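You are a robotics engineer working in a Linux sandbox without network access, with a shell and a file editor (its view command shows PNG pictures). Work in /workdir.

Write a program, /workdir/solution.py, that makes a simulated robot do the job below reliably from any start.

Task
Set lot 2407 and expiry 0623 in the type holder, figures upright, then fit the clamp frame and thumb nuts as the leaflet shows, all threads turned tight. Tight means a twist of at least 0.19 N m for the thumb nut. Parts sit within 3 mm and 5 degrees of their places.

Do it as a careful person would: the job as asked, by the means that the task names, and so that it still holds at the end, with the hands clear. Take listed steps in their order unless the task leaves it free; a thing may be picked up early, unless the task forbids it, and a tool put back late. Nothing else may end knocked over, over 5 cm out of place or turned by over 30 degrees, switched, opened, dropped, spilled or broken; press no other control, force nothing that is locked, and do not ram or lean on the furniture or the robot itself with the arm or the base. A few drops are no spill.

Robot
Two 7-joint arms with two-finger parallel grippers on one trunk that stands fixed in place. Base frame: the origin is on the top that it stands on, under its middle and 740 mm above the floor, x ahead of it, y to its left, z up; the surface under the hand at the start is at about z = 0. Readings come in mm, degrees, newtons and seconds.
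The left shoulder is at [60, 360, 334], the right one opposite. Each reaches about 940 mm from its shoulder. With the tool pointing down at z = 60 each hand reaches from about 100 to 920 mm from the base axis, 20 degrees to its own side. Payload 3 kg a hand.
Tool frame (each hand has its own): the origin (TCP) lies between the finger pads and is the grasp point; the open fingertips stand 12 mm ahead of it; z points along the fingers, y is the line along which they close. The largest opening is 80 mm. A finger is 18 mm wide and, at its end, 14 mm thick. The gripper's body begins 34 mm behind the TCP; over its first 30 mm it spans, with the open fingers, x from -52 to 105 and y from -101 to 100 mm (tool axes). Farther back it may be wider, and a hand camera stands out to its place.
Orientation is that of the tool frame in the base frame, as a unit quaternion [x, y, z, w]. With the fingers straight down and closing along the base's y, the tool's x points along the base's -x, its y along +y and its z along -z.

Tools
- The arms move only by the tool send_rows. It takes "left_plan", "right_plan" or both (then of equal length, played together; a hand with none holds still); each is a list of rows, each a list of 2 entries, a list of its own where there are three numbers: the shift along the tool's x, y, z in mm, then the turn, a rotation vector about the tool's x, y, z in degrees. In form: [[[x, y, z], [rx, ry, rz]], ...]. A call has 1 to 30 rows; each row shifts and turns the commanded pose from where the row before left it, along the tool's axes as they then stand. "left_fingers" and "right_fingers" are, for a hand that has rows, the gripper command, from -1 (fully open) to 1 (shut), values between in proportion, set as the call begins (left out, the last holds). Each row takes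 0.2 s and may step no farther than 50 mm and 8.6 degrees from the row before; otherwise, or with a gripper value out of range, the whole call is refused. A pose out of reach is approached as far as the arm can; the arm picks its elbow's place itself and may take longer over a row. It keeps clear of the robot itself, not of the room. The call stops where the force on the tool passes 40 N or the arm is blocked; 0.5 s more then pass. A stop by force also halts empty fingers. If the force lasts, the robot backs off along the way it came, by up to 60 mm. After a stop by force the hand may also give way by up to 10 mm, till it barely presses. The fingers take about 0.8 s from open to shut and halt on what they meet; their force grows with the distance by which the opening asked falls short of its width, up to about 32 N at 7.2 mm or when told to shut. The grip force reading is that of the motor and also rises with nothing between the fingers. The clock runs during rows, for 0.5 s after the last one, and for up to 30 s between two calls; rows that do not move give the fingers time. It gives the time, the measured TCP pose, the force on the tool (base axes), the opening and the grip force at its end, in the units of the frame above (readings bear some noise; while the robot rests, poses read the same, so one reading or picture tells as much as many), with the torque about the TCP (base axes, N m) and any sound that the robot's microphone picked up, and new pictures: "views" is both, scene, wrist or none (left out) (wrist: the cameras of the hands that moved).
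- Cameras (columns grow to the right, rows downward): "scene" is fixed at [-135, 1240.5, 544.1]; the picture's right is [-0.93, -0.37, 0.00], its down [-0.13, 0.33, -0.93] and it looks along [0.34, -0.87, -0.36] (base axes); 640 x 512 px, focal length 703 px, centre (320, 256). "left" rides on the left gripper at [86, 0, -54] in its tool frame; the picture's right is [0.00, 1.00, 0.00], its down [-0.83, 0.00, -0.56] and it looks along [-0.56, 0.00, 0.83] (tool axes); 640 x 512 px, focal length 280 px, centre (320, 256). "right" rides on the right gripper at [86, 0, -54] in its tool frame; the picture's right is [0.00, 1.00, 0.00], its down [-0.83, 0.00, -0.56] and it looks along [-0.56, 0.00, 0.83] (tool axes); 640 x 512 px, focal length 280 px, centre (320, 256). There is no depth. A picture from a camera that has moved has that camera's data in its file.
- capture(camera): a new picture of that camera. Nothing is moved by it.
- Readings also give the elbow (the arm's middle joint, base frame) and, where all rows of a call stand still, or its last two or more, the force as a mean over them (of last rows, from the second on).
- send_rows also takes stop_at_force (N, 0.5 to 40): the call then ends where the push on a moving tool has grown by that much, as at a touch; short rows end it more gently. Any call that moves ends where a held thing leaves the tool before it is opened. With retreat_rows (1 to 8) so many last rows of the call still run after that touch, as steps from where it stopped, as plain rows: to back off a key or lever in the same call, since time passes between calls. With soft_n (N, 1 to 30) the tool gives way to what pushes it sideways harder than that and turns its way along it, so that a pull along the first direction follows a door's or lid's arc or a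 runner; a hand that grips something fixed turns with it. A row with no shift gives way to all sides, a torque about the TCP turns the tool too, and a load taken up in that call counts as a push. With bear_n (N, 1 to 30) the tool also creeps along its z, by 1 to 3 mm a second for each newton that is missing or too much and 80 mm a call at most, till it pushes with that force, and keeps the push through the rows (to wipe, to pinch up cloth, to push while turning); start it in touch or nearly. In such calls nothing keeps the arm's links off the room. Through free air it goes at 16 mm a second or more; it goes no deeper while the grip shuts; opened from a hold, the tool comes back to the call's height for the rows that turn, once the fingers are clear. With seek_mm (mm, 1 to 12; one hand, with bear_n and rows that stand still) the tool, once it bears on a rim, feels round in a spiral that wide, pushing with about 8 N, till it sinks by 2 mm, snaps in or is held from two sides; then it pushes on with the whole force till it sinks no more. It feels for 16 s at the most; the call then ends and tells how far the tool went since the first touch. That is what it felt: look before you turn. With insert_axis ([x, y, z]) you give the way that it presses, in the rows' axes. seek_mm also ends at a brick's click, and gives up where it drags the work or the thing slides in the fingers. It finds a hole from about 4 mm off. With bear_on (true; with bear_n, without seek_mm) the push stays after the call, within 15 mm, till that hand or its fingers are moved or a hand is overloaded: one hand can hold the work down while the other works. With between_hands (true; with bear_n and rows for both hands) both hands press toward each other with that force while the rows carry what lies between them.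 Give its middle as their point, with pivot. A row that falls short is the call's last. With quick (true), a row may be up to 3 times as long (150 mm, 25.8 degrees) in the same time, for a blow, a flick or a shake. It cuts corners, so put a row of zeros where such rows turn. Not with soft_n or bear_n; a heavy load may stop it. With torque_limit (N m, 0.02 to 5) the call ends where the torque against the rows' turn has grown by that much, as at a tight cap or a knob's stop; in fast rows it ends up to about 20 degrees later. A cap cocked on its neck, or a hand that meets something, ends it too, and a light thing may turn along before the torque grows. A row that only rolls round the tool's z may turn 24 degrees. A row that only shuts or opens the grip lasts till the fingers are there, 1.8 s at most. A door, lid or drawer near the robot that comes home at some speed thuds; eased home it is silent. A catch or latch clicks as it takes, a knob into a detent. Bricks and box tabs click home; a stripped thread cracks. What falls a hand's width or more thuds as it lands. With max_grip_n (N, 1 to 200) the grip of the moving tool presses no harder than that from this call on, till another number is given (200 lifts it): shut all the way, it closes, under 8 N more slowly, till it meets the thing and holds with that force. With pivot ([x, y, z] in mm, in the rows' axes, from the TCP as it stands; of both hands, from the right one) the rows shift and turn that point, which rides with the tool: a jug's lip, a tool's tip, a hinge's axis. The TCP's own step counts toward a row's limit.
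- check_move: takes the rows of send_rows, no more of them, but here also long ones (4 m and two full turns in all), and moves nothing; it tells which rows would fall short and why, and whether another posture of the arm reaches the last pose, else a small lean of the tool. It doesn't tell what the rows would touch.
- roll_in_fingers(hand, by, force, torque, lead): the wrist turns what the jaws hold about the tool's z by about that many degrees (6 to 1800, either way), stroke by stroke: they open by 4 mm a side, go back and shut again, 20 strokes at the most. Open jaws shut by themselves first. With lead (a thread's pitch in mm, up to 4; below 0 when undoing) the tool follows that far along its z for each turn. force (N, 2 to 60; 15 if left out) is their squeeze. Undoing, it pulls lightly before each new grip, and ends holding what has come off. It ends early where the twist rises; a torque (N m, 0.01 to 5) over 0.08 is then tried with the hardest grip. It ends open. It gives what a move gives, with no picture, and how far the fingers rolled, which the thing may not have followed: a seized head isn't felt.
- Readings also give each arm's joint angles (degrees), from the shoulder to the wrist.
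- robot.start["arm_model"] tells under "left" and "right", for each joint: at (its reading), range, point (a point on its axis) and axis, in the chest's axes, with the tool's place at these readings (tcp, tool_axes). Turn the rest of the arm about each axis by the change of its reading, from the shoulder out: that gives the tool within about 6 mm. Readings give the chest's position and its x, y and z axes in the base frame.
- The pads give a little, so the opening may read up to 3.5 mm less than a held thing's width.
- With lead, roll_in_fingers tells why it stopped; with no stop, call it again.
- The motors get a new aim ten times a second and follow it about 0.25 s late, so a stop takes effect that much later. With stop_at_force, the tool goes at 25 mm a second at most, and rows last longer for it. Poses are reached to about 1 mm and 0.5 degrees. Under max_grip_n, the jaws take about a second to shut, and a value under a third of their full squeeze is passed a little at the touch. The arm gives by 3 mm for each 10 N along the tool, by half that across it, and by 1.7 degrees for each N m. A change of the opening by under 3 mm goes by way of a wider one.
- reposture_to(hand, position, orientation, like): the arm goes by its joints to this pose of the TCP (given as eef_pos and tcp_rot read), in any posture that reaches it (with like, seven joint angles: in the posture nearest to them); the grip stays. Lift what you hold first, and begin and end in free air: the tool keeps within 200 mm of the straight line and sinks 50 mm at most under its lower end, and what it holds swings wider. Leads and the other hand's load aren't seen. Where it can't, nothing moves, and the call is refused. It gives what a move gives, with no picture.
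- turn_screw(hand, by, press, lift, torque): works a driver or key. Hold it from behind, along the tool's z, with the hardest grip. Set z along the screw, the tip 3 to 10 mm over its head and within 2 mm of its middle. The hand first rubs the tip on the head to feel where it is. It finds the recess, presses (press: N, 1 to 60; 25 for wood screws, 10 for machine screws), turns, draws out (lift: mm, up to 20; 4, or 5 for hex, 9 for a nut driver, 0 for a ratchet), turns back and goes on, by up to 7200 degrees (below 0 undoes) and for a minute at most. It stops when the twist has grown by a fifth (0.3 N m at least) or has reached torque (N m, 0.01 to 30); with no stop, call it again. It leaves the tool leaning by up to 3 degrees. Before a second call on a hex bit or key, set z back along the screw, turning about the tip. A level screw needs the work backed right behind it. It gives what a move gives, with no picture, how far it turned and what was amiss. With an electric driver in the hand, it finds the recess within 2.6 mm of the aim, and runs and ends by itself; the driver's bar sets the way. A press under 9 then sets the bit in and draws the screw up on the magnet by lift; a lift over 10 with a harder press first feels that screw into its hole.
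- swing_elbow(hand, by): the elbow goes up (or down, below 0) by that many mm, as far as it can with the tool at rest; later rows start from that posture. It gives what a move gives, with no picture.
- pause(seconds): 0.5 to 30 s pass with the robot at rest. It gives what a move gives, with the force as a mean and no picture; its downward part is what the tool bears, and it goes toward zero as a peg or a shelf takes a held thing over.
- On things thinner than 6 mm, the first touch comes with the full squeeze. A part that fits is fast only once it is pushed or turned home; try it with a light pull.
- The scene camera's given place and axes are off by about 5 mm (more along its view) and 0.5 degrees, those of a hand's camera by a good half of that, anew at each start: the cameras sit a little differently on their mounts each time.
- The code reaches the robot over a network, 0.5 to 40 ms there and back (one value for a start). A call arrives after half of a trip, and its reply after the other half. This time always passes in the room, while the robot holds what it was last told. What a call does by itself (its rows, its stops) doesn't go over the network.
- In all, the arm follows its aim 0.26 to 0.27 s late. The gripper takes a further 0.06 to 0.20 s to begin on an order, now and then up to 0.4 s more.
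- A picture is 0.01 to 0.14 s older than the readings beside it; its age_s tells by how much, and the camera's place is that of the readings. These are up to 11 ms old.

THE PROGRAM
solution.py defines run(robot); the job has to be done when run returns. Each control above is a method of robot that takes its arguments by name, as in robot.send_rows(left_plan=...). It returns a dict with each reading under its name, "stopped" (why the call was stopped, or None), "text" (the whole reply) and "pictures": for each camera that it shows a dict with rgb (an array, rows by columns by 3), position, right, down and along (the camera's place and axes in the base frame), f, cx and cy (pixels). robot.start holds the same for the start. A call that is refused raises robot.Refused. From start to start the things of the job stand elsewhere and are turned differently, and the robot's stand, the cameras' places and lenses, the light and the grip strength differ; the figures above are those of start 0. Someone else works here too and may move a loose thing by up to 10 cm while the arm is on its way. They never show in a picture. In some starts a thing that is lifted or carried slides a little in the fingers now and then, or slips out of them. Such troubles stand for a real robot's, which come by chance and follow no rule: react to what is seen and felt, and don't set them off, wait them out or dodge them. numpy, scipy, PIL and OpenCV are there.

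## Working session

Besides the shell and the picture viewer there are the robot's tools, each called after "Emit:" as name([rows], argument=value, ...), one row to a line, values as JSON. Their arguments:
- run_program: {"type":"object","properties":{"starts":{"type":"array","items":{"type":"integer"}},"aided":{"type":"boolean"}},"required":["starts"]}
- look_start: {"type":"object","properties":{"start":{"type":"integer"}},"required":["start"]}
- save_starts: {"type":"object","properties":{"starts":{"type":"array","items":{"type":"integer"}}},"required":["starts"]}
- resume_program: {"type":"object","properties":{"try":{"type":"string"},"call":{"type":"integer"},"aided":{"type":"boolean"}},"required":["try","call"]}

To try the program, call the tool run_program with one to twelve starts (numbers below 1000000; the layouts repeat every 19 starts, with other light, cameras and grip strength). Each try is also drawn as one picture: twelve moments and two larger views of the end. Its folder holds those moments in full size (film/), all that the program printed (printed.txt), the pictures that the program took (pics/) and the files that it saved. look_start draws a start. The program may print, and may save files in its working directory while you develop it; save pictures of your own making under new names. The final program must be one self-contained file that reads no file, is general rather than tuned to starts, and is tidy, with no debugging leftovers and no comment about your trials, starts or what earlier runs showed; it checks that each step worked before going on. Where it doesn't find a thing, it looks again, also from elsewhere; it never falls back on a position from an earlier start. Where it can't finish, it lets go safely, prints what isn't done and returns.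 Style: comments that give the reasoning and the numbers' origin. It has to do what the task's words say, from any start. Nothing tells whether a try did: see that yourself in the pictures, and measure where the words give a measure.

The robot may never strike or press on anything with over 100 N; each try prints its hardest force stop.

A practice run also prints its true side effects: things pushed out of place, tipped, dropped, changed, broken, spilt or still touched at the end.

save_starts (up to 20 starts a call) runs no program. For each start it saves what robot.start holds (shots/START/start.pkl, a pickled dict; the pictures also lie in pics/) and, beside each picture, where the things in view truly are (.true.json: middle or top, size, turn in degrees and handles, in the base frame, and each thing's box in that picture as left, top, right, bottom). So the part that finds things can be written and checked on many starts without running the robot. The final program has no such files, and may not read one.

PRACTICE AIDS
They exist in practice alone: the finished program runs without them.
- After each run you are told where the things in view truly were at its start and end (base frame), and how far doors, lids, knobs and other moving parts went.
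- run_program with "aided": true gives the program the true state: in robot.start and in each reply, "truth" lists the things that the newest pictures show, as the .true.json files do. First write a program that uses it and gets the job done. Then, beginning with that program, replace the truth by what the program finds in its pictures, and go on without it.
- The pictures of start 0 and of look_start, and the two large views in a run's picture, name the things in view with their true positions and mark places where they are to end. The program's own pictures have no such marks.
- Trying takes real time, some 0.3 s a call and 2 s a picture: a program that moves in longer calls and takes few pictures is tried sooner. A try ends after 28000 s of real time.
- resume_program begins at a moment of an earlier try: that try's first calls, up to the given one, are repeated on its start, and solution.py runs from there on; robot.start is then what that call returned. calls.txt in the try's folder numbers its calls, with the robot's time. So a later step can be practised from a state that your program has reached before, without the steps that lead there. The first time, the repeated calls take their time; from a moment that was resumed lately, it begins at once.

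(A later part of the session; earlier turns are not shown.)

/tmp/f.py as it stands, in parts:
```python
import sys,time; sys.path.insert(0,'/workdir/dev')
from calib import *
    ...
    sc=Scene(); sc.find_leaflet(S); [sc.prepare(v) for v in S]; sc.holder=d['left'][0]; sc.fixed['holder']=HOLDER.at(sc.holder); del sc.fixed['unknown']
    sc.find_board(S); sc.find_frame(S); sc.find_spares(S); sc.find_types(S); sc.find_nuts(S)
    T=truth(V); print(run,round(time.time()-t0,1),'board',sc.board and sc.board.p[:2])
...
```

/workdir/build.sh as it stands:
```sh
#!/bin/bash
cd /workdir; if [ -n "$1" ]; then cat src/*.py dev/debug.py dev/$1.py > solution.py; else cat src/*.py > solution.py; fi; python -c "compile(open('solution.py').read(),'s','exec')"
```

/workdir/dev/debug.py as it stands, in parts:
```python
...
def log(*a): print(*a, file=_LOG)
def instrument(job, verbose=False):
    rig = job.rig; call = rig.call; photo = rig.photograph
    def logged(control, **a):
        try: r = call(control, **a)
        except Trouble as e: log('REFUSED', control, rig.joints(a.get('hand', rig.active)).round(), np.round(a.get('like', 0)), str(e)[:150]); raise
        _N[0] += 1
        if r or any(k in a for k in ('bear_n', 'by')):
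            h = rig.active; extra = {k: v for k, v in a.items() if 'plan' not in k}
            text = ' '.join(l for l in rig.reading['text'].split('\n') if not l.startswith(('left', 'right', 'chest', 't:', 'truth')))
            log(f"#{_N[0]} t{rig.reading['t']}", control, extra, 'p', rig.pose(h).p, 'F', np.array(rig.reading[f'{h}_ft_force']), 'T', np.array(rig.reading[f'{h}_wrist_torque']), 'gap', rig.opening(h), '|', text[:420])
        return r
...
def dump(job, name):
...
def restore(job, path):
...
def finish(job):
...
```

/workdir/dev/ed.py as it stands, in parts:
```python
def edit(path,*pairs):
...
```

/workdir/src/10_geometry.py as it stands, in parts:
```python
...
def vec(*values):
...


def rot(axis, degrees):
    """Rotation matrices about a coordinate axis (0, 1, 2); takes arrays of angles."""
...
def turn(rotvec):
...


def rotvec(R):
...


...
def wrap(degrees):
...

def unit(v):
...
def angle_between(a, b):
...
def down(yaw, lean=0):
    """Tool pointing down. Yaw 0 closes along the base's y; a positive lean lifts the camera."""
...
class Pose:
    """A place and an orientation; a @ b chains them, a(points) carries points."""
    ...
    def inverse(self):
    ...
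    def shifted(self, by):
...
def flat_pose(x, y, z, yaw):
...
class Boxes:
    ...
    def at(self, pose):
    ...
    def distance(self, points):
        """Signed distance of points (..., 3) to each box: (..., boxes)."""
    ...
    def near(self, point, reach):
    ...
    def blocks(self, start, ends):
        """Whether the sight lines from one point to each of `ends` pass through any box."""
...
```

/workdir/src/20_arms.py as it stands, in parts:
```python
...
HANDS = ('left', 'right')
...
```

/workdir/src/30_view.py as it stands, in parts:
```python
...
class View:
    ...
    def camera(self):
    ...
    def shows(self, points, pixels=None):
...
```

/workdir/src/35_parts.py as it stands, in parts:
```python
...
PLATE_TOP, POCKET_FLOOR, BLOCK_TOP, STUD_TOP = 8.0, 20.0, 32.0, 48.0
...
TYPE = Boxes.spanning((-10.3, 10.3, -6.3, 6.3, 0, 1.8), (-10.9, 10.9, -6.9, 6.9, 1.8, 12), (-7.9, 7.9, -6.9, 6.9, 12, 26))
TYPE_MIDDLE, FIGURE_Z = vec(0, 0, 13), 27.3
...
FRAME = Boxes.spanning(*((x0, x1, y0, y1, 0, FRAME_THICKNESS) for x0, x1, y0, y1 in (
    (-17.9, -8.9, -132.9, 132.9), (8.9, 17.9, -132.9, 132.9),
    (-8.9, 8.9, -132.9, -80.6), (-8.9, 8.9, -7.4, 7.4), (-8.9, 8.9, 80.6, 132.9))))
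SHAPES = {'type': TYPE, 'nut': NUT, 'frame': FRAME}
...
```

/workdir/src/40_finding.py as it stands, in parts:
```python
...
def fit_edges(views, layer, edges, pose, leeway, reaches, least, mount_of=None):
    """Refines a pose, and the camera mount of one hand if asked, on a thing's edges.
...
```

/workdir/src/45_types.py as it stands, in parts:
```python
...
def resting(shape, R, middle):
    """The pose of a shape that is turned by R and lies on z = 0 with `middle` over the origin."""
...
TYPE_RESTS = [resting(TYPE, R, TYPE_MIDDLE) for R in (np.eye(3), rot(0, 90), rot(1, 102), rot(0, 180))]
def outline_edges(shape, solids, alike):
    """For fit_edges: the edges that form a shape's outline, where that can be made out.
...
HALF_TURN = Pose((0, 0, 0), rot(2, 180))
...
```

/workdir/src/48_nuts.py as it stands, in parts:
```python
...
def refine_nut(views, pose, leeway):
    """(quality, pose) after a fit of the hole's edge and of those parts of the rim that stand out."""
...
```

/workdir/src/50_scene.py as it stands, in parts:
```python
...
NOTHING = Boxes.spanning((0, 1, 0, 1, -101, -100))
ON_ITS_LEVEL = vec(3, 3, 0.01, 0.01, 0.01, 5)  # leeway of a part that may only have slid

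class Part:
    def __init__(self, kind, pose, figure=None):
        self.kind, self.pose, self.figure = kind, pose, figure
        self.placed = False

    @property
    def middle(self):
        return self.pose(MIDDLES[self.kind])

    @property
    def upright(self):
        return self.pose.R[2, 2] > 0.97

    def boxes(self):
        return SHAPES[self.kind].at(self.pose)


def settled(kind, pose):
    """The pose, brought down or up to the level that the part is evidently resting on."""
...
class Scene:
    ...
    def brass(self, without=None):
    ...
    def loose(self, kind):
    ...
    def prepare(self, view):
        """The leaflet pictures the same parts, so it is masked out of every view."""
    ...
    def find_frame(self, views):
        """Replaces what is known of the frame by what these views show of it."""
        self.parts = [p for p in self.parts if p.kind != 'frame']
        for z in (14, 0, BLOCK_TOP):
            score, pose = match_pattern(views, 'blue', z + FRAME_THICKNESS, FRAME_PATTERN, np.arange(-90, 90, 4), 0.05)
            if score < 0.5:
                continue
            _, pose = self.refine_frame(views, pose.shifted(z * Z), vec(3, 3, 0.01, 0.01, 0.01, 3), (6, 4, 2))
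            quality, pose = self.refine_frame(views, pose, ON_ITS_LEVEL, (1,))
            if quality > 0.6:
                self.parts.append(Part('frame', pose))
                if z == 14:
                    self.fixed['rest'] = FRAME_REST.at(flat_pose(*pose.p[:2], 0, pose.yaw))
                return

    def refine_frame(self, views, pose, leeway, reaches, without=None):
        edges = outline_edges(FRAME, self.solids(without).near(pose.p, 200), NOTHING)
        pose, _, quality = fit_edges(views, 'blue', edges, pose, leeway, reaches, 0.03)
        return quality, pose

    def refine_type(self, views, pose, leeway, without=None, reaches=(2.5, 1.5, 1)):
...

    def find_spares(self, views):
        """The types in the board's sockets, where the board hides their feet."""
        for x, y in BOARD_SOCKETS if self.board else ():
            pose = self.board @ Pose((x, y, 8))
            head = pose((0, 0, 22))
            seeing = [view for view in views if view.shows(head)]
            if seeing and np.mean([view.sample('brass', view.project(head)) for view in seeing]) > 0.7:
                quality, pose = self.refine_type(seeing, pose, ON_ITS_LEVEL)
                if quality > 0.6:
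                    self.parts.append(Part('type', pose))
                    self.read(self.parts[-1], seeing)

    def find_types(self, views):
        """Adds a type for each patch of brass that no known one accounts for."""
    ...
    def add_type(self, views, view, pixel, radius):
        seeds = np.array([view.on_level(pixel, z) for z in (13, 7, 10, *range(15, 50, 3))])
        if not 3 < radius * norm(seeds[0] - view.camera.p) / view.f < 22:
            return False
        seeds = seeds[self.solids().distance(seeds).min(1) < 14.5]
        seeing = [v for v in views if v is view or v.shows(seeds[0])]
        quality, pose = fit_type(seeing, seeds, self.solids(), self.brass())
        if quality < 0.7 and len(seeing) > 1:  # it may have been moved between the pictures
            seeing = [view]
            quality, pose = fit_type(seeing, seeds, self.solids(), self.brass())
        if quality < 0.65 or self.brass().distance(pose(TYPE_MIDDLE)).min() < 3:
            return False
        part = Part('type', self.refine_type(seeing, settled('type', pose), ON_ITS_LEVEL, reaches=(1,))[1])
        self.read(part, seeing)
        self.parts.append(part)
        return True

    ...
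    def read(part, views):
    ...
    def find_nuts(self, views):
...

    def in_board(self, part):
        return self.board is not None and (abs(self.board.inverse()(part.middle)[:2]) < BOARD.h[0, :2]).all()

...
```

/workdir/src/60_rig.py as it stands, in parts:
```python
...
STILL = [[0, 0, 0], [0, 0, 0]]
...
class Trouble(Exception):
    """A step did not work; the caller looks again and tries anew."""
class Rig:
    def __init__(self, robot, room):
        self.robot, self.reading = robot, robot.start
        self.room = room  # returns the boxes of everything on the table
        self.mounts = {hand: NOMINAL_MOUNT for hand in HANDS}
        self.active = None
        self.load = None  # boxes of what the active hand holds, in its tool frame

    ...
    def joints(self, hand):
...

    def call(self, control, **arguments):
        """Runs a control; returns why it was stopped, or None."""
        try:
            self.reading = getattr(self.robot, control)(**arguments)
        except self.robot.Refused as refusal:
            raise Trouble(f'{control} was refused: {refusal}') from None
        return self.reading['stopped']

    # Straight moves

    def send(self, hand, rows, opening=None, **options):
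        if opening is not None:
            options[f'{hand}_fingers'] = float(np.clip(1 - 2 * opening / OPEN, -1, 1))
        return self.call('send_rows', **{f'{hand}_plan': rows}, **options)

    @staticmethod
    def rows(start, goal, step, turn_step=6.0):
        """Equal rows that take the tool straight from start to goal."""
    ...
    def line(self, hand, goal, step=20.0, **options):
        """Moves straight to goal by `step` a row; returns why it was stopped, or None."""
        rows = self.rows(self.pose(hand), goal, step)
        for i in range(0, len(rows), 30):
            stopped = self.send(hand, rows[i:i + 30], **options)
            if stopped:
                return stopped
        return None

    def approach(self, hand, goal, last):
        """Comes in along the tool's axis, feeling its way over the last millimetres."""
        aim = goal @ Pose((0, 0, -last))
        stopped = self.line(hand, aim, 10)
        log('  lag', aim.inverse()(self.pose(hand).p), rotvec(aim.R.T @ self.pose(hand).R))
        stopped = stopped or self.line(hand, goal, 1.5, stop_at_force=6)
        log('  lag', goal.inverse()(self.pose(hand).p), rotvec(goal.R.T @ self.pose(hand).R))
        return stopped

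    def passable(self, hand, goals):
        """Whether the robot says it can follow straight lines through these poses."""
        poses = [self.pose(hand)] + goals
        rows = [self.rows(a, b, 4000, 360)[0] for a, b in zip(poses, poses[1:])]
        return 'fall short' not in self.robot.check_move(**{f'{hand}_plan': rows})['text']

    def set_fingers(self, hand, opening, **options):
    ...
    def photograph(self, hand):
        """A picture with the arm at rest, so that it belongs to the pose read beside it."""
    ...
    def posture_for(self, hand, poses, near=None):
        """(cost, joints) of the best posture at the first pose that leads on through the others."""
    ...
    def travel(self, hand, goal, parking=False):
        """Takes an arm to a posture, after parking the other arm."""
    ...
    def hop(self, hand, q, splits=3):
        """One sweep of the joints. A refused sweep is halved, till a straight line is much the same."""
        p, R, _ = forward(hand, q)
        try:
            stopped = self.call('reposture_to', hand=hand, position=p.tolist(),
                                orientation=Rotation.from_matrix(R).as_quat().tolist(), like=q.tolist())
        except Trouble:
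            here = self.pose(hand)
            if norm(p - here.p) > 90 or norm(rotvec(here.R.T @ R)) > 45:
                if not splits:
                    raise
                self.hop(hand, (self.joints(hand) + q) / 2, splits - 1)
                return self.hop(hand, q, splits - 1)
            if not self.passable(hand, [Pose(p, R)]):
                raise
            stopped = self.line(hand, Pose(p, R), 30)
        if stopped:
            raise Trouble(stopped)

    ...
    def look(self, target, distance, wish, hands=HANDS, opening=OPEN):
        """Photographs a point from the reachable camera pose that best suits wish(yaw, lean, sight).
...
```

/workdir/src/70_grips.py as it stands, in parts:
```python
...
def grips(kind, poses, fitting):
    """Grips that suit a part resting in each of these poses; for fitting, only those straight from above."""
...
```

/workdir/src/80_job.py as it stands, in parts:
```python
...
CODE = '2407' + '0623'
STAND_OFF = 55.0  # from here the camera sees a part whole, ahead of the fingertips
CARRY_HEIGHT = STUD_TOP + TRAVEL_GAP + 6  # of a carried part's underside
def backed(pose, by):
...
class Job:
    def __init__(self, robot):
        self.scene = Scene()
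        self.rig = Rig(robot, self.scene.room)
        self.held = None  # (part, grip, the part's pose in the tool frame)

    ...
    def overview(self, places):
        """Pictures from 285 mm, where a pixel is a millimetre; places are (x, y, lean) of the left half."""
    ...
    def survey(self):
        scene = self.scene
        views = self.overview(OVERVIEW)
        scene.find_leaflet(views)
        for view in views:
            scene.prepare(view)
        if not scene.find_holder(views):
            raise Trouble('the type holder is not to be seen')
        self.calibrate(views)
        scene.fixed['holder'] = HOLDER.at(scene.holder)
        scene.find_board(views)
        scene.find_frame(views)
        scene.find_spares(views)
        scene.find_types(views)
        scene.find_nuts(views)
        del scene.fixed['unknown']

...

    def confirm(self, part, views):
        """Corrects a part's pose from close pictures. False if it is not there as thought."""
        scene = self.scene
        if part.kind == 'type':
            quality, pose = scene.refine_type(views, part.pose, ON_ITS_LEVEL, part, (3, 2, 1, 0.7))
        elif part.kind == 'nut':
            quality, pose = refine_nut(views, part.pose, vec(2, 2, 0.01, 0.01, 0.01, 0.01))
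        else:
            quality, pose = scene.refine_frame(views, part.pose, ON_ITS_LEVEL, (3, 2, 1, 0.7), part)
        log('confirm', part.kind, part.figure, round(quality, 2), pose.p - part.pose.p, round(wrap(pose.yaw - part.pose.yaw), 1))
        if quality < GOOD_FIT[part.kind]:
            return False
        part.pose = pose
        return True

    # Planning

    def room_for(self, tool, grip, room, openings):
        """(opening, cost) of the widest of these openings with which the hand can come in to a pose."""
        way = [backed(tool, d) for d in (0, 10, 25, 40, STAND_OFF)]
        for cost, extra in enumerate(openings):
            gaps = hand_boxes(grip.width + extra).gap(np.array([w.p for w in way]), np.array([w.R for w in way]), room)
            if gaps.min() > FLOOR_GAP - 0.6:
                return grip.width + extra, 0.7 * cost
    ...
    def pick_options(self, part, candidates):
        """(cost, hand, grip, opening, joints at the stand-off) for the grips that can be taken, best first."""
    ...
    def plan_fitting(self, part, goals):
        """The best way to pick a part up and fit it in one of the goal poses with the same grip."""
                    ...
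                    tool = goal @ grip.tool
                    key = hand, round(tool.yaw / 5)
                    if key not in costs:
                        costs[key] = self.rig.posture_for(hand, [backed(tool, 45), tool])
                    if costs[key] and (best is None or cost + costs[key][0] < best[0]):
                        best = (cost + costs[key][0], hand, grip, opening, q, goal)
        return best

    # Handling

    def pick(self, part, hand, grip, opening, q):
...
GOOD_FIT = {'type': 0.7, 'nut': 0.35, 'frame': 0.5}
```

```bash
cd /workdir/runs/012_start1 && cut -c1-200 log.txt; sed -n 36,56p ../011_start1/calls.txt | cut -c1-220
```

```text
reposture [ 0.2 -0.1  0. ] [-0.16 -0.16 -0.32] 63.7
(0, 0, 0) 2 (0, 0, 0) {} [-0.1 -0.2  0. ] [-0.24 -0.08  0.  ] 64.7
(0, 0, 0) 5 (0, 0, 0) {} [-0.1 -0.2  0. ] [-0.24 -0.08  0.  ] 66.2
(0.3, 0, 0) 1 (0, 0, 0) {} [-0.4 -0.2  0. ] [-0.24 -0.08  0.  ] 67.0
(0.3, 0, 0) 1 (0, 0, 0) {} [ 0.4 -0.2  0.1] [-0.24 -0.08  0.  ] 67.7
(0.3, 0, 0) 1 (0, 0, 0) {} [-0.  -0.2  0.1] [-0.24 -0.08  0.  ] 68.5
(0.3, 0, 0) 1 (0, 0, 0) {} [-0.3 -0.2  0.1] [-0.24 -0.08  0.  ] 69.2
(0.3, 0, 0) 1 (0, 0, 0) {} [ 0.6 -0.2  0. ] [-0.24 -0.08  0.  ] 70.0
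(0, -0.5, 0) 1 (0, 0, 0) {} [0.5 0.3 0. ] [-0.24 -0.08  0.  ] 70.7
(0, -0.5, 0) 1 (0, 0, 0) {} [ 0.3 -0.1  0.2] [-0.24 -0.08  0.  ] 71.5
(0, -0.5, 0) 1 (0, 0, 0) {} [0.3 0.5 0.1] [-0.24 -0.08  0.  ] 72.2
(0, -0.5, 0) 1 (0, 0, 0) {} [-0.8 -0.2  0.1] [-0.24 -0.08  0.  ] 72.9
(0, 0, 20) 2 (0, 0, 0) {} [0.3 0.1 1. ] [-0.24 -0.08  0.  ] 73.9
(0, 0, 0) 3 (0, 0, 0) {} [0.3 0.1 0.8] [-0.24 -0.08  0.  ] 75.0
(0, 0, 10) 5 (0, 0, 0) {} [0.3 0.  0.5] [-0.24 -0.08  0.  ] 76.6
(0, 0, 0) 3 (0, 0, 0) {} [0.4 0.  0.6] [-0.24 -0.08  0.  ] 77.7
(0, 0, 10) 10 (0, 0, 0) {'stop_at_force': 5} [ 0.1  0.6 -0.5] [-0.24 -0.08  0.  ] 80.3
(0, 0, 0) 3 (0, 0, 0) {} [ 0.2  0.6 -0.5] [-0.24 -0.08  0.  ] 81.4
(20, 10, -40) 3 (0, 0, 0) {} [ 1.2  0.1 -0.2] [-0.24 -0.24  0.  ] 82.6
(0, 0, 0) 3 (0, 0, 0) {} [ 1.   0.1 -0.1] [-0.24 -0.08  0.  ] 83.7
(0, 0, 12) 2 (0, 0, 0) {} [ 0.7 -0.5 -0.6] [-0.24 -0.08  0.  ] 84.7
(0, 0, 6) 2 (0, 0, 0) {} [-0.2 -0.7 -0.2] [-0.24 -0.08  0.  ] 85.6
(0, 0, 3) 2 (0, 0, 0) {} [-0.1 -0.3 -0.3] [-0.24 -0.08  0.  ] 86.5
(0, 0, 0) 1 (0, 0, 0.5) {} [-0.1 -0.3 -0.3] [-0.24 -0.08 -0.01] 87.3
(0, 0, 0) 1 (0, 0, 0.5) {} [-0.11 -0.3  -0.2 ] [-0.24 -0.08 -0.03] 88.0
reposture [ 0.04  0.14 -0.4 ] [0.05 0.25 0.09] 90.9
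(0, 0, 0) 2 (0, 0, 0) {} [ 0.09  0.05 -0.3 ] [0.05 0.25 0.2 ] 91.9
(0, 0, 0) 5 (0, 0, 0) {} [ 0.09  0.05 -0.3 ] [0.05 0.25 0.2 ] 93.4
(0.3, 0, 0) 1 (0, 0, 0) {} [-0.21  0.05 -0.3 ] [0.05 0.25 0.2 ] 94.2
(0.3, 0, 0) 1 (0, 0, 0) {} [-0.51  0.05 -0.3 ] [0.05 0.25 0.2 ] 94.9
(0.3, 0, 0) 1 (0, 0, 0) {} [ 0.36  0.61 -0.2 ] [0.05 0.25 0.2 ] 95.7
(0.3, 0, 0) 1 (0, 0, 0) {} [ 0.11  0.53 -0.2 ] [0.05 0.25 0.2 ] 96.4
(0.3, 0, 0) 1 (0, 0, 0) {} [-0.24  0.61 -0.2 ] [0.05 0.25 0.2 ] 97.2
(0, -0.5, 0) 1 (0, 0, 0) {} [0.28 0.02 0.  ] [0.05 0.25 0.2 ] 97.9
(0, -0.5, 0) 1 (0, 0, 0) {} [-0.63 -0.11  0.  ] [0.05 0.25 0.2 ] 98.7
(0, -0.5, 0) 1 (0, 0, 0) {} [-0.63  0.39 -0.1 ] [0.05 0.25 0.2 ] 99.4
(0, -0.5, 0) 1 (0, 0, 0) {} [-0.63  0.89 -0.1 ] [0.05 0.25 0.2 ] 100.1
(0, 0, 20) 2 (0, 0, 0) {} [-0.16  1.27 -0.1 ] [0.05 0.25 0.2 ] 101.1
(0, 0, 0) 3 (0, 0, 0) {} [-0.19  1.14 -0.3 ] [0.05 0.25 0.2 ] 102.2
(0, 0, 10) 5 (0, 0, 0) {} [-0.    0.21  0.  ] [0.05 0.25 0.2 ] 103.8
(0, 0, 0) 3 (0, 0, 0) {} [0.08 0.26 0.  ] [0.05 0.25 0.2 ] 104.9
(0, 0, 10) 10 (0, 0, 0) {'stop_at_force': 5} [ 0.54  0.06 -0.3 ] [0.05 0.25 0.2 ] 107.5
(0, 0, 0) 3 (0, 0, 0) {} [ 0.46  0.01 -0.4 ] [0.05 0.25 0.2 ] 108.6
(20, 10, -40) 3 (0, 0, 0) {} [-0.67  0.33 -0.1 ] [0.16 0.28 0.2 ] 109.8
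(0, 0, 0) 3 (0, 0, 0) {} [-0.97  0.04  0.  ] [0.05 0.25 0.2 ] 110.9
(0, 0, 12) 2 (0, 0, 0) {} [-0.7  -0.03  0.7 ] [0.05 0.25 0.2 ] 111.8
(0, 0, 6) 2 (0, 0, 0) {} [0.08 0.42 0.  ] [0.05 0.25 0.2 ] 112.8
(0, 0, 3) 2 (0, 0, 0) {} [ 0.26  0.52 -0.6 ] [0.05 0.25 0.2 ] 113.7
(0, 0, 0) 1 (0, 0, 0.5) {} [ 0.26  0.52 -0.6 ] [ 0.05  0.25 -0.3 ] 114.5
(0, 0, 0) 1 (0, 0, 0.5) {} [ 0.22  0.6  -0.5 ] [ 0.16  0.28 -0.32] 115.2
t: 115.2
left_eef_pos: [306.9, 146.6, 109.5]
left_tcp_rot: [-0.253, 0.967, -0.002, -0.002]
left_ft_force: [-0.3, -0.2, 0.9]
left_wrist_torque: [0.01, 0.0, -0.01]
left_finger_gap: 80.0
left_grasp_force: 0.1
left_joint angles: [8.4, -8.2, 37.1, 168.9, 16.9, 18.4, 58.4]
left_elbow: [72.7, 308.7, 653.7]
right_eef_pos: [394.5, -237.7, 632.7]
right_tcp_rot: [-0.001, 0.985, 0.06, 0.163]
right_ft_force: [0.4, 0.4, 0.1]
right_wrist_torque: [0.02, -0.02, 0.0]
right_finger_gap: 80.1
right_grasp_force: 0.1
right_joint angles: [18.8, -41.9, 0.7, 117.9, 0.7, 84.1, 19.4]
right_elbow: [-82.9, -407.1, 623.1]
left joints allow a turn about the tool's z of: [280.0, -90.0]
chest position: [0.0, -0.1, 334.0]
chest axes: [[1.0, 0.0, 0.0], [0.0, 1.0, 0.0], [0.0, 0.0, 1.0]]
36 61.9 s send_rows
37 79.2 s reposture_to
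38 81.2 s send_rows
39 82.1 s send_rows
40 83.7 s send_rows
41 86.1 s send_rows
42 88.2 s send_rows
43 90.0 s send_rows
44 92.7 s reposture_to
45 93.7 s send_rows
46 95.3 s send_rows
47 96.3 s send_rows
48 97.0 s send_rows
49 98.8 s send_rows
50 100.8 s send_rows
51 102.3 s send_rows
52 103.2 s send_rows
53 105.8 s reposture_to
54 108.3 s reposture_to
55 110.2 s reposture_to
56 111.3 s reposture_to
```

```bash
cd /workdir && python - <<'E'
import sys; sys.path.insert(0,'/workdir/dev')
from ed import edit
edit('60_rig.py',
("        self.active = None\n        self.load","""        # Rows add to the commanded pose, and the measured one scatters round that by 0.5 mm.
        # Correcting from the measured pose would double the scatter, so the commands are tallied.
        self.aims = {hand: self.pose(hand) for hand in HANDS}
        self.active = None
        self.load"""),
(("    def call(","    # Straight moves"),'''    def call(self, control, arm, **arguments):
        """Runs a control that moves one arm; returns why it was stopped, or None."""
        try:
            self.reading = getattr(self.robot, control)(**arguments)
        except self.robot.Refused as refusal:
            raise Trouble(f'{control} was refused: {refusal}') from None
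        self.aims[arm] = self.pose(arm)
        return self.reading['stopped']

    def expect(self, hand, aim):
        if norm(aim.p - self.pose(hand).p) < 3 and norm(rotvec(aim.R.T @ self.pose(hand).R)) < 2:
            self.aims[hand] = aim

'''),
("        return self.call('send_rows', **{f'{hand}_plan': rows}, **options)\n",'''        aim = self.aims[hand]
        for shift, spin in rows:
            aim = aim @ Pose(shift, turn(spin))
        stopped = self.call('send_rows', hand, **{f'{hand}_plan': rows}, **options)
        if not stopped and 'bear_n' not in options:
            self.expect(hand, aim)
        return stopped
'''),
("rows = self.rows(self.pose(hand), goal, step)\n        for i","rows = self.rows(self.aims[hand], goal, step)\n        for i"),
(("    def approach(","    def passable("),'''    def feel(self, hand, goal, last, force):
        """Goes straight to goal, the last millimetres slowly and only till the push grows by `force`.

        A stop takes effect 0.25 s late: at 1.25 mm a row that is 1.5 mm, or 5 N more.
        """
        way = self.aims[hand].p - goal.p
        if norm(way) > last + 2:
            stopped = self.line(hand, goal.shifted(last * unit(way)), 8)
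            if stopped:
                raise Trouble(stopped)
        return self.line(hand, goal, 1.25, stop_at_force=force)

'''),
("self.call('reposture_to', hand=hand, position","self.call('reposture_to', hand, hand=hand, position"),
("like=q.tolist())\n","like=q.tolist())\n            self.expect(hand, Pose(p, R))\n"))
edit('/workdir/dev/debug.py',("def logged(control, **a):","def logged(control, arm, **a):"),("try: r = call(control, **a)","try: r = call(control, arm, **a)"),("h = rig.active; extra","h = arm; extra"),
("startswith(('left', 'right', 'chest', 't:', 'truth'))","startswith(('left', 'right', 'chest', 't:', 'truth')))\n            text = text.replace('the commanded pose is now the measured one', 'C=M'"))
edit('50_scene.py',
("class Part:","GOOD_FIT = {'type': 0.7, 'nut': 0.35, 'frame': 0.5}  # true fits score well above this\n\n\nclass Part:"),
(("    def refine_frame(","    def find_spares("),'''    def refine(self, kind, views, pose, leeway, without=None, reaches=(3, 2, 1, 0.7)):
        """(quality, pose) of a part of this kind that is thought to be at this pose."""
        solids = self.solids(without).near(pose.p, 200)
        if kind == 'type':
            return refine_type(views, pose, leeway, solids, self.brass(without), reaches)
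        if kind == 'nut':
            return refine_nut(views, pose, leeway)
        pose, _, quality = fit_edges(views, 'blue', outline_edges(FRAME, solids, NOTHING), pose, leeway, reaches, 0.03)
        return quality, pose

    def confirm(self, part, views):
        """Corrects a part's pose from pictures. False if they don't show it there."""
        quality, pose = self.refine(part.kind, views, part.pose, ON_ITS_LEVEL, part)
        log('confirm', part.kind, part.figure, round(quality, 2), pose.p - part.pose.p, round(wrap(pose.yaw - part.pose.yaw), 1))
        if quality > GOOD_FIT[part.kind]:
            part.pose = pose
        return quality > GOOD_FIT[part.kind]

    def update(self, views):
        """Forgets the loose parts that are plainly gone from their places, and adds what is new."""
        for part in [p for p in self.parts if not p.placed and not self.in_board(p)]:
            corners = part.boxes().corners()
            seeing = [view for view in views if view.shows(corners).mean() > 0.7
                      and not self.solids(part).blocks(view.camera.p, part.middle[None])[0]]
            if seeing and not self.confirm(part, seeing):
                self.parts.remove(part)
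        if not any(part.kind == 'frame' for part in self.parts):
            self.find_frame(views)
        self.find_types(views)
        self.find_nuts(views)

'''),
('''        """Replaces what is known of the frame by what these views show of it."""
        self.parts = [p for p in self.parts if p.kind != 'frame']
''',''),
("self.refine_frame(views, pose.shifted(z * Z), vec(3, 3, 0.01, 0.01, 0.01, 3), (6, 4, 2))","self.refine('frame', views, pose.shifted(z * Z), ON_ITS_LEVEL, reaches=(6, 4, 2))"),
("self.refine_frame(views, pose, ON_ITS_LEVEL, (1,))","self.refine('frame', views, pose, ON_ITS_LEVEL, reaches=(1,))"),
("self.refine_type(seeing, pose, ON_ITS_LEVEL)","self.refine('type', seeing, pose, ON_ITS_LEVEL)"),
("self.refine_type(seeing, settled(","self.refine('type', seeing, settled("),
("    def in_board(",'''    def free_spots(self, part, towards):
        """Clear places in the middle of the table, best first: roomy, and on a part's way somewhere."""
        spots = np.array(list(product(range(190, 481, 15), range(-420, 421, 15), (0.0,))))
        room = self.room(part)
        standing = room.corners().reshape(-1, 8, 3)[..., 2].max(1) > 1
        low, high = (room.distance(spots + z * Z)[:, standing].min(1) for z in (5, 70))
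        cost = (np.maximum(65 - low, 0) / 12 + np.maximum(spots[:, 0] - 400, 0) / 60 + np.maximum(260 - spots[:, 0], 0) / 60
                + (norm(spots - part.middle, axis=1) + norm(spots - towards, axis=1)) / 200)
        cost[(low < 32) | (self.fixed['leaflet'].distance(spots + 60 * Z).min(1) < 112)] = np.inf
        best = []
        while len(best) < 8 and np.isfinite(cost.min()):
            best.append((cost.min(), spots[cost.argmin()]))
            cost[norm(spots - best[-1][1], axis=1) < 50] = np.inf
        return best

    def in_board('''))
edit('80_job.py',
("        scene.find_frame(views)\n        scene.find_spares(views)\n        scene.find_types(views)\n        scene.find_nuts(views)\n","        scene.find_spares(views)\n        scene.update(views)\n"),
(("    def confirm(","    # Planning"),'''    def review(self, place):
        """Looks at a place from two sides, from far enough to take in 150 mm round it."""
        views = self.look(place, 230, lambda yaw, lean, sight: abs(lean - 25) / 12)
        for first in views[:1]:
            views += self.look(place, 200, lambda yaw, lean, sight: abs(angle_between(sight, first.camera.R[:, 2]) - 35) / 8 + abs(lean - 10) / 20)
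        self.scene.update([self.scene.prepare(view) for view in views])

    def search(self):
        """Goes over the whole table again, each time from other places."""
        self.searches += 1
        places = (OVERVIEW, OUTSKIRTS)[self.searches % 2 == 0]
        self.scene.update([self.scene.prepare(view) for view in self.overview(places)])

'''),
("        self.held = None  #","        self.searches = 0\n        self.held = None  #"),
(("    # Handling",None),'''    def plan_moving(self, part, towards):
        """The best way to pick a part up and put it down upright on a free spot, or failing that on its side."""
        for rests in RESTS_WANTED[part.kind]:
            plans = []
            for extra, rest in rests:
                for cost, hand, grip, opening, q in self.pick_options(part, grips(part.kind, [part.pose, rest], False))[:3]:
                    if not plans or extra + cost < min(plan[0] for plan in plans):
                        place = self.plan_putting(part, hand, grip, rest, towards)
                        if place:
                            plans.append((extra + cost + place[0], hand, grip, opening, q, place[1]))
            if plans:
                return min(plans, key=lambda plan: plan[0])
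        return None

    def plan_putting(self, part, hand, grip, rest, towards):
        """(cost, pose) of the best free spot and heading at which this hand can put a part down."""
        room, best, spots = self.scene.room(part), None, self.scene.free_spots(part, towards)
        for spot_cost, spot in spots:
            cost = spot_cost - spots[0][0]
            if best and cost >= best[0]:
                break
            for yaw in range(0, 360, 30):
                goal = flat_pose(*spot, yaw) @ rest
                tool = goal @ grip.tool
                found = self.room_for(tool, grip, room, (16,)) and self.rig.posture_for(hand, [backed(tool, STAND_OFF), tool])
                if found and (not best or cost + found[0] < best[0]):
                    best = (cost + found[0], goal)
        return best

    # Handling

    def pick(self, part, hand, grip, opening, q):
        rig, scene = self.rig, self.scene
        self.trail = [part.middle]
        rig.travel(hand, q)
        rig.set_fingers(hand, opening)
        view, expected = self.photograph(), (part.figure, part.pose)
        if not scene.confirm(part, [view]):
            scene.parts.remove(part)
            raise Trouble(f'the {part.kind} is not where it was')
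        if part.kind == 'type' and scene.read(part, [view]):
            if part.figure != expected[0] or part.figure != '0' and part.pose.R[:, 0] @ expected[1].R[:, 0] < 0:
                raise Trouble('the figure reads differently from close by')
            if part.pose.R[:, 0] @ expected[1].R[:, 0] < 0:
                part.pose = part.pose @ HALF_TURN
        tool = part.pose @ grip.tool
        if rig.feel(hand, tool, 18, 6) and norm(rig.pose(hand).p - tool.p) > 3:
            raise Trouble('the fingers met something on their way in')
        rig.send(hand, [STILL] * 6, 0)
        log('gripped', rig.opening(hand), rig.reading[f'{hand}_grasp_force'], tool.inverse()(rig.pose(hand).p))
        # The pads square the part up and centre it between them; along them it stays where it was.
        inside = grip.tool.inverse()
        error = (rig.pose(hand).inverse() @ part.pose)(grip.centre) - inside(grip.centre)
        self.hold(part, grip, inside.shifted(error * (1, 0, 1)))
        self.check_grip()
        scene.parts.remove(part)
        rise = CARRY_HEIGHT - part.boxes().corners()[:, 2].min()
        rig.line(hand, rig.aims[hand].shifted(rise * Z), 12)
        self.check_grip()

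    def hold(self, part, grip, inside):
        self.held = part, grip, inside
        self.rig.load = SHAPES[part.kind].at(inside)

    def check_grip(self):
        part, grip, _ = self.held
        # The pads give by up to 3.5 mm.
        if not -4.5 < self.rig.opening(self.hand) - grip.width < 1.5:
            raise Trouble(f'the {part.kind} is not in the fingers as it should be')

    def carry(self, goal, aside=0):
        """Takes the held part to over a goal pose, and looks how it sits in the fingers now."""
        rig, (part, grip, inside) = self.rig, self.held
        tool = goal @ inside.inverse()
        over = tool.shifted(aside + (CARRY_HEIGHT - SHAPES[part.kind].at(goal).corners()[:, 2].min()) * Z)
        found = rig.posture_for(self.hand, [over, tool], rig.joints(self.hand))
        if not found:
            raise Trouble('the place is out of reach')
        rig.travel(self.hand, found[1])
        self.check_grip()
        view = self.photograph()
        leeway = np.concatenate([abs(view.tool.R) @ vec(2, 0.3, 2), abs(view.tool.R) @ vec(0.5, 4, 0.5)])
        quality, pose = self.scene.refine(part.kind, [view], view.tool @ inside, leeway)
        seen = view.tool.inverse() @ pose
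        log('in hand', round(quality, 2), seen(grip.centre) - inside(grip.centre), rotvec(seen.R @ inside.R.T), rig.opening(self.hand))
        if quality > GOOD_FIT[part.kind]:
            self.hold(part, grip, seen)

    def offset(self, goal):
        """Where the held part is, in the axes of its goal pose."""
        return (goal.inverse() @ self.rig.pose(self.hand) @ self.held[2]).p

    def release(self, pose):
        rig, (part, grip, _) = self.rig, self.held
        rig.set_fingers(self.hand, grip.width + 10)
        self.held = rig.load = None
        part.pose = pose
        self.scene.parts.append(part)
        self.trail = [part.middle]
        rig.line(self.hand, backed(rig.aims[self.hand], STAND_OFF), 10)

    def put_down(self, goal):
        rig, part = self.rig, self.held[0]
        self.carry(goal)
        tool = goal @ self.held[2].inverse()
        rig.line(self.hand, tool.shifted(30 * Z), 12)
        rig.feel(self.hand, tool.shifted(-4 * Z), 12, 3)
        log('put down', self.offset(goal))
        # Let go with a slight tilt, it rocks on to its foot.
        self.release(flat_pose(*goal.p[:2], 0, goal.yaw) if goal.R[2, 2] > 0.9 else goal)
        view = self.photograph()
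        if not self.scene.confirm(part, [view]):
            raise Trouble(f'the {part.kind} is not as it was put down')
        if part.kind == 'type':
            self.scene.read(part, [view])

    def move(self, part, towards):
        plan = self.plan_moving(part, towards)
        log('move plan', part.kind, part.figure, part.middle, plan and (round(plan[0], 1), plan[1], plan[2].width, plan[5].p, [round(angle_between((p @ plan[2].tool).R[:, 2], -Z)) for p in (part.pose, plan[5])]))
        if not plan:
            raise Trouble(f'there is no way to take hold of the {part.kind}')
        self.pick(part, *plan[1:5])
        self.put_down(plan[5])

    def fetch(self, parts, goals, aside=0):
        """Brings one of the parts to over one of the goal poses, which is returned.

        Where none can be fitted as it is picked up, one is put down in the open and None is returned.
        """
        plans = [(plan, part) for part in parts for plan in [self.plan_fitting(part, goals)] if plan]
        log('fit plans', [(round(plan[0], 1), plan[1], part.middle.round()) for plan, part in plans])
        plan, part = min(plans, key=lambda p: p[0][0] + norm(p[1].middle - goals[0].p) / 400, default=(None, parts[0]))
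        if not plan:
            self.move(part, goals[0].p)
            return None
        self.pick(part, *plan[1:5])
        self.carry(plan[5], aside)
        return plan[5]

    def seat(self, goal, depth, force):
        """Lowers the held part the last `depth` mm into its place, feeling round if it lands on a rim."""
        rig, hand = self.rig, self.hand
        tool = goal @ self.held[2].inverse()
        for height in (depth + 14, depth + 3):
            rig.line(hand, tool.shifted(height * Z), 8)
        log('   at', self.offset(goal))
        rig.send(hand, [STILL] * 10, bear_n=force)
        log('   borne', self.offset(goal))
        for radius in (2.5, 4.5):
            if self.offset(goal)[2] > 3:
                rig.send(hand, [STILL] * 6, bear_n=force, seek_mm=radius)
                log('   sought', self.offset(goal))
        self.check_grip()
        if self.offset(goal)[2] > 3:
            raise Trouble(f'the {self.held[0].kind} does not go into its place')

    # The steps of the leaflet

    def set_type(self, slot):
        scene, figure, pocket = self.scene, CODE[slot], self.scene.pocket(slot)
        types = [part for part in scene.loose('type') if part.figure == figure]
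        unread = [part for part in scene.loose('type') if part.figure is None and not scene.in_board(part)]
        if not types:
            if not unread:
                self.search()
            elif unread[0].upright:
                self.review(unread[0].middle)
            else:
                self.move(unread[0], pocket.p)
            return False
        # Beside the block the held type is seen against the table, not against the types already set.
        goal = self.fetch(types, [pocket, pocket @ HALF_TURN][:1 + (figure == '0')], scene.holder.R @ vec(30, 0, 0))
        if not goal:
            return False
        part = self.held[0]
        self.seat(goal, BLOCK_TOP - POCKET_FLOOR, 8)
        self.release(goal)
        part.placed = scene.confirm(part, [self.photograph()])
        return part.placed

    def fit_frame(self):
        scene = self.scene
        seat = scene.holder.shifted(BLOCK_TOP * Z)
        goal = self.fetch(scene.loose('frame'), [seat, seat @ HALF_TURN])
        if not goal:
            return False
        part = self.held[0]
        self.seat(goal, STUD_TOP - BLOCK_TOP, 8)
        self.release(goal)
        part.placed = scene.confirm(part, [self.photograph()])
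        return part.placed


OVERVIEW = ((480, 380, 15), (480, 110, 15), (225, 70, 34), (260, 330, 34))
OUTSKIRTS = ((540, 500, 20), (330, 540, 34), (150, 540, 34), (110, 140, 25), (380, 130, 34))
# How a part is best put down, as (extra cost, pose). A tilt of 12 degrees is well short of toppling a
# type, and spares the wrist that much of the quarter turn. One that is upside down takes two goes.
RESTS_WANTED = {
    'type': [[(0, TYPE_RESTS[0])] + [(1, resting(TYPE, rot(axis, tilt), TYPE_MIDDLE)) for axis in (0, 1) for tilt in (-12, 12)],
             [(0, resting(TYPE, rot(0, tilt), TYPE_MIDDLE)) for tilt in (-90, 90)]],
    'nut': [[(0, Pose((0, 0, 0)))]],
    'frame': [[(0, Pose((0, 0, 0)))]],
}
'''))
E
sed -i 's/sc.find_frame(S); sc.find_spares(S); sc.find_types(S); sc.find_nuts(S)/sc.find_spares(S); sc.update(S)/' /tmp/f.py; echo "def log(*a): pass" >> dev/dv.py
cat > dev/exp1.py <<'E'
def run(robot):
    job=Job(robot); instrument(job); rig=job.rig; sc=job.scene
    try:
        restore(job,'/workdir/runs/011_start1/state_survey.pkl')
        for slot in range(8):
            for i in range(3):
                log('== slot',slot)
                if job.set_type(slot): break
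            dump(job,f'slot{slot}')
        job.fit_frame(); dump(job,'frame')
    except Exception: log(traceback.format_exc())
    finish(job)
E
./build.sh exp1
```

```text
(no output)
```

Emit:
resume_program(try="011_start1", call=36, aided=true)

```text
start 1: the program ran to its end; ended at 378 s after 162 calls; force stops 0; side effects: none; picture: runs/013_start1/film.png
truly, at the start (base frame, mm): figure two type middle [305.0, -134.0, 14.0], turned -25.0 degrees; figure four type middle [269.0, 295.0, 14.0], turned 26.0 degrees; figure zero type middle [467.0, 305.0, 14.0], turned -146.0 degrees; figure seven type middle [456.0, -66.0, 14.0], turned 83.0 degrees; figure zero type middle [467.0, 186.0, 14.0], turned -168.0 degrees; figure six type middle [322.0, -30.0, 14.0], turned 10.0 degrees; figure two type middle [401.0, -36.0, 14.0], turned 144.0 degrees; figure three type middle [369.0, -168.0, 14.0], turned 25.0 degrees; blue clamp frame middle [423.0, -334.0, 18.0], turned -85.0 degrees; thumb nut middle [235.0, -270.0, 9.0], turned -27.0 degrees; thumb nut middle [193.0, -185.0, 9.0], turned -150.0 degrees; code leaflet middle [606.0, -64.0, 133.0], turned -94.0 degrees; figure one type middle [390.0, 241.0, 22.0], turned -90.0 degrees; type board middle [365.0, 225.0, 7.0], turned -90.0 degrees; figure eight type middle [340.0, 145.0, 22.0], turned -90.0 degrees; figure five type middle [340.0, 241.0, 22.0], turned -90.0 degrees
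truly, at the end (base frame, mm): figure two type middle [260.0, -104.0, 34.0], turned -90.0 degrees; figure four type middle [260.0, 3.0, 34.0], turned -90.0 degrees; figure zero type middle [260.0, -66.0, 34.0], turned -90.0 degrees; figure seven type middle [260.0, -35.0, 34.0], turned -90.0 degrees; figure zero type middle [260.0, -15.0, 34.0], turned -90.0 degrees; figure six type middle [260.0, -84.0, 34.0], turned -90.0 degrees; figure two type middle [260.0, 23.0, 34.0], turned -90.0 degrees; figure three type middle [260.0, -123.0, 34.0], turned -90.0 degrees; blue clamp frame middle [260.0, -50.0, 36.0], turned 90.0 degrees; thumb nut middle [235.0, -270.0, 9.0], turned -27.0 degrees; thumb nut middle [193.0, -185.0, 9.0], turned -150.0 degrees; type board middle [365.0, 225.0, 7.0], turned -90.0 degrees; code leaflet middle [606.0, -64.0, 133.0], turned -94.0 degrees; frame rest middle [423.0, -334.0, 7.0], turned -85.0 degrees
```

```bash
cd /workdir/runs/013_start1 && cut -c1-330 log.txt | grep -v photo
```

```text
== slot 0
fit plans [(np.float64(0.8), 'left', array([ 305., -134.,   13.])), (np.float64(0.7), 'left', array([401., -35.,  13.]))]
confirm type 2 0.89 [-0.21 -0.14 -0.  ] -2.6
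gripped 15.2 37.9 [ 1.36 -0.57  0.2 ]
in hand 0.8 [ 1.17  0.06 -0.22] [ 0.   -1.43  0.02] 15.2
   at [ 0.04  0.7  15.54]
#48 t86.9 send_rows {'bear_n': 8} p [260.   22.4  45.5] F [-1.   0.1  5.2] T [-0.06  0.03  0.  ] gap 15.2 | 
   borne [0.18 0.59 0.44]
confirm type 2 0.95 [0.16 0.16 0.  ] 0.0
#51 STATE slot0
== slot 1
fit plans [(np.float64(1.7), 'right', array([270., 296.,  13.]))]
confirm type 4 0.93 [-0.32 -0.38 -0.  ] 1.9
gripped 15.5 37.8 [ 0.02 -1.34 -0.2 ]
in hand 0.81 [-0.47  0.08  2.57] [ 0.09 -2.58 -0.01] 15.6
   at [-0.55 -0.5  15.48]
#67 t123.6 send_rows {'bear_n': 8} p [259.7   2.7  57. ] F [0.2 5.2 1.5] T [ 0.09  0.   -0.04] gap 15.6 | 
   borne [-0.11  0.32  8.69]
#68 t129.9 send_rows {'bear_n': 8, 'seek_mm': 2.5} p [259.7   3.6  48.2] F [-1.1 -1.6  3.1] T [-0.04  0.   -0.05] gap 15.6 | the right tool went since the first touch: [-0.1, 0.7, 0.1] stopped in row 6 (right hand): it sank and bears again, or is held from two sides; C=M
   sought [-0.23  0.7  -0.13]
confirm type 4 0.9 [-0.11  0.   -0.  ] -0.8
#71 STATE slot1
== slot 2
fit plans [(np.float64(0.9), 'right', array([468., 186.,  13.])), (np.float64(1.1), 'right', array([468., 305.,  13.]))]
confirm type 0 0.91 [-0.82  0.2  -0.  ] -0.1
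gripped 15.3 38.6 [0.18 0.92 0.1 ]
in hand 0.78 [-0.69  0.07  0.47] [ 0.06 -0.29 -0.01] 15.3
   at [ 0.11  0.64 14.72]
#83 t157.3 send_rows {'bear_n': 8} p [260.4 -16.2  45.3] F [-1.2 -2.   7.3] T [-0.03  0.08 -0.02] gap 15.3 | 
   borne [ 0.55  1.08 -0.57]
confirm type 0 0.9 [ 0.1  0.  -0. ] 0.9
#86 STATE slot2
== slot 3
fit plans []
move plan type 7 [456.49 -66.13  13.  ] (np.float64(0.6), 'right', 14.0, array([400., -60.,   0.]), [0, 0])
confirm type 7 0.93 [-0.23  0.55  0.  ] 5.2
gripped 13.6 37.9 [ 0.15 -0.14  0.7 ]
in hand 0.89 [-0.    0.02 -0.56] [ 0.46  0.4  -0.  ] 13.6
#98 t185.2 send_rows {'stop_at_force': 3} p [398.9 -59.4  17.4] F [-0.3  0.   0.7] T [ 0.01 -0.01 -0.01] gap 13.6 | stopped in row 9 (right hand): the force on the tool changed by as much as was asked; the commanded pose now lies on the row's line, as far along as the tool got
put down [ 1.04 -0.01  0.67]
confirm type 7 0.94 [-1.24  0.67  0.  ] 0.0
== slot 3
fit plans [(np.float64(0.9), 'right', array([399., -59.,  13.]))]
confirm type 7 0.96 [ 0.12 -0.02  0.  ] -0.1
gripped 15.5 38.3 [0.1 0.2 0.5]
in hand 0.86 [-0.21  0.1   2.81] [ 0.08 -3.46  0.  ] 15.3
   at [-0.98  0.14 15.03]
#113 t218.8 send_rows {'bear_n': 8} p [260.1 -34.9  48. ] F [1.2 0.5 4.4] T [ 0.06 -0.03 -0.02] gap 15.3 | 
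   borne [0.13 0.39 0.14]
confirm type 7 0.92 [ 0.03  0.   -0.  ] 0.3
#116 STATE slot3
== slot 4
fit plans [(np.float64(1.1), 'right', array([468., 305.,  13.]))]
confirm type 0 0.93 [-1.28  0.24  0.  ] -2.0
gripped 15.2 37.5 [-1.06 -0.22  0.  ]
in hand 0.77 [0.   0.07 1.62] [ 0.07 -1.64 -0.01] 15.4
   at [ 0.27 -0.33 14.43]
#128 t248.4 send_rows {'bear_n': 8} p [260.5 -62.9  46.8] F [-2.3  0.3  9.3] T [ 0.06  0.04 -0.03] gap 15.4 | 
   borne [-0.43 -0.31 -0.28]
confirm type 0 0.95 [ 0.22 -0.45 -0.  ] 0.3
#131 STATE slot4
== slot 5
fit plans [(np.float64(1.2), 'right', array([323., -30.,  13.]))]
confirm type 6 0.93 [-0.49 -0.04  0.  ] 1.2
gripped 15.5 38.0 [-0.19  0.37  0.  ]
REFUSED reposture_to [  7. -20.  39. 154.   7.  58. -66.] [-45.  30.  82. 158. -62.  34.   3.] reposture_to was refused: it found no way there; nothing moved
in hand 0.77 [-0.73  0.08  0.57] [ 0.05 -0.31  0.01] 15.5
   at [-0.62  0.04 14.32]
#147 t281.6 send_rows {'bear_n': 8} p [259.9 -84.9  45.3] F [ 0.  -1.9  7.3] T [-0.02  0.01  0.01] gap 15.5 | 
   borne [-0.18  0.88 -0.78]
confirm type 6 0.9 [-0.19  0.   -0.  ] -0.8
#150 STATE slot5
== slot 6
fit plans [(np.float64(1.4), 'left', array([ 305., -134.,   13.]))]
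confirm type 2 0.93 [-0.24 -0.31 -0.  ] -0.8
gripped 15.4 38.5 [ 1.21 -0.27 -0.3 ]
in hand 0.8 [ 0.55  0.04 -0.58] [-0.   -0.23  0.02] 15.4
   at [-0.4  -0.35 15.29]
#164 t314.3 send_rows {'bear_n': 8} p [ 260.  -103.6   45.7] F [-0.7  6.1  6.7] T [ 0.1   0.01 -0.04] gap 15.4 | 
   borne [0.   0.09 0.49]
confirm type 2 0.92 [-0.48 -0.37  0.  ] -0.2
#167 STATE slot6
== slot 7
fit plans [(np.float64(0.8), 'left', array([ 369., -167.,   13.]))]
confirm type 3 0.9 [-0.73 -0.41  0.  ] 0.6
gripped 15.5 37.6 [ 0.82 -0.15 -0.7 ]
in hand 0.8 [-0.53  0.12  0.96] [ 0.11 -0.37 -0.01] 15.5
   at [-0.01  0.73 15.42]
#179 t342.8 send_rows {'bear_n': 8} p [ 260.4 -123.8   46. ] F [-0.5  4.1  8.7] T [0.11 0.08 0.03] gap 15.5 | 
   borne [ 0.25  0.77 -1.18]
confirm type 3 0.85 [-0.18 -0.01 -0.  ] -1.3
#182 STATE slot7
fit plans [(np.float64(1.8), 'left', array([ 424., -334.,   18.]))]
confirm frame None 0.68 [-0.54  0.02  0.  ] -0.2
gripped 35.8 37.9 [ 0.32 -0.84  0.3 ]
in hand 0.45 [0.51 0.05 0.2 ] [-0.01 -0.62  0.09] 35.8
   at [-0.12  0.08 19.7 ]
#194 t372.6 send_rows {'bear_n': 8} p [260.5 -50.   45.3] F [-0.3  2.3  6.1] T [0.   0.03 0.  ] gap 35.8 | 
   borne [-0.54  0.5   0.1 ]
confirm frame None 0.79 [ 0.45 -0.78 -0.  ] -0.1
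#197 STATE frame
cpu 11.834974704
```

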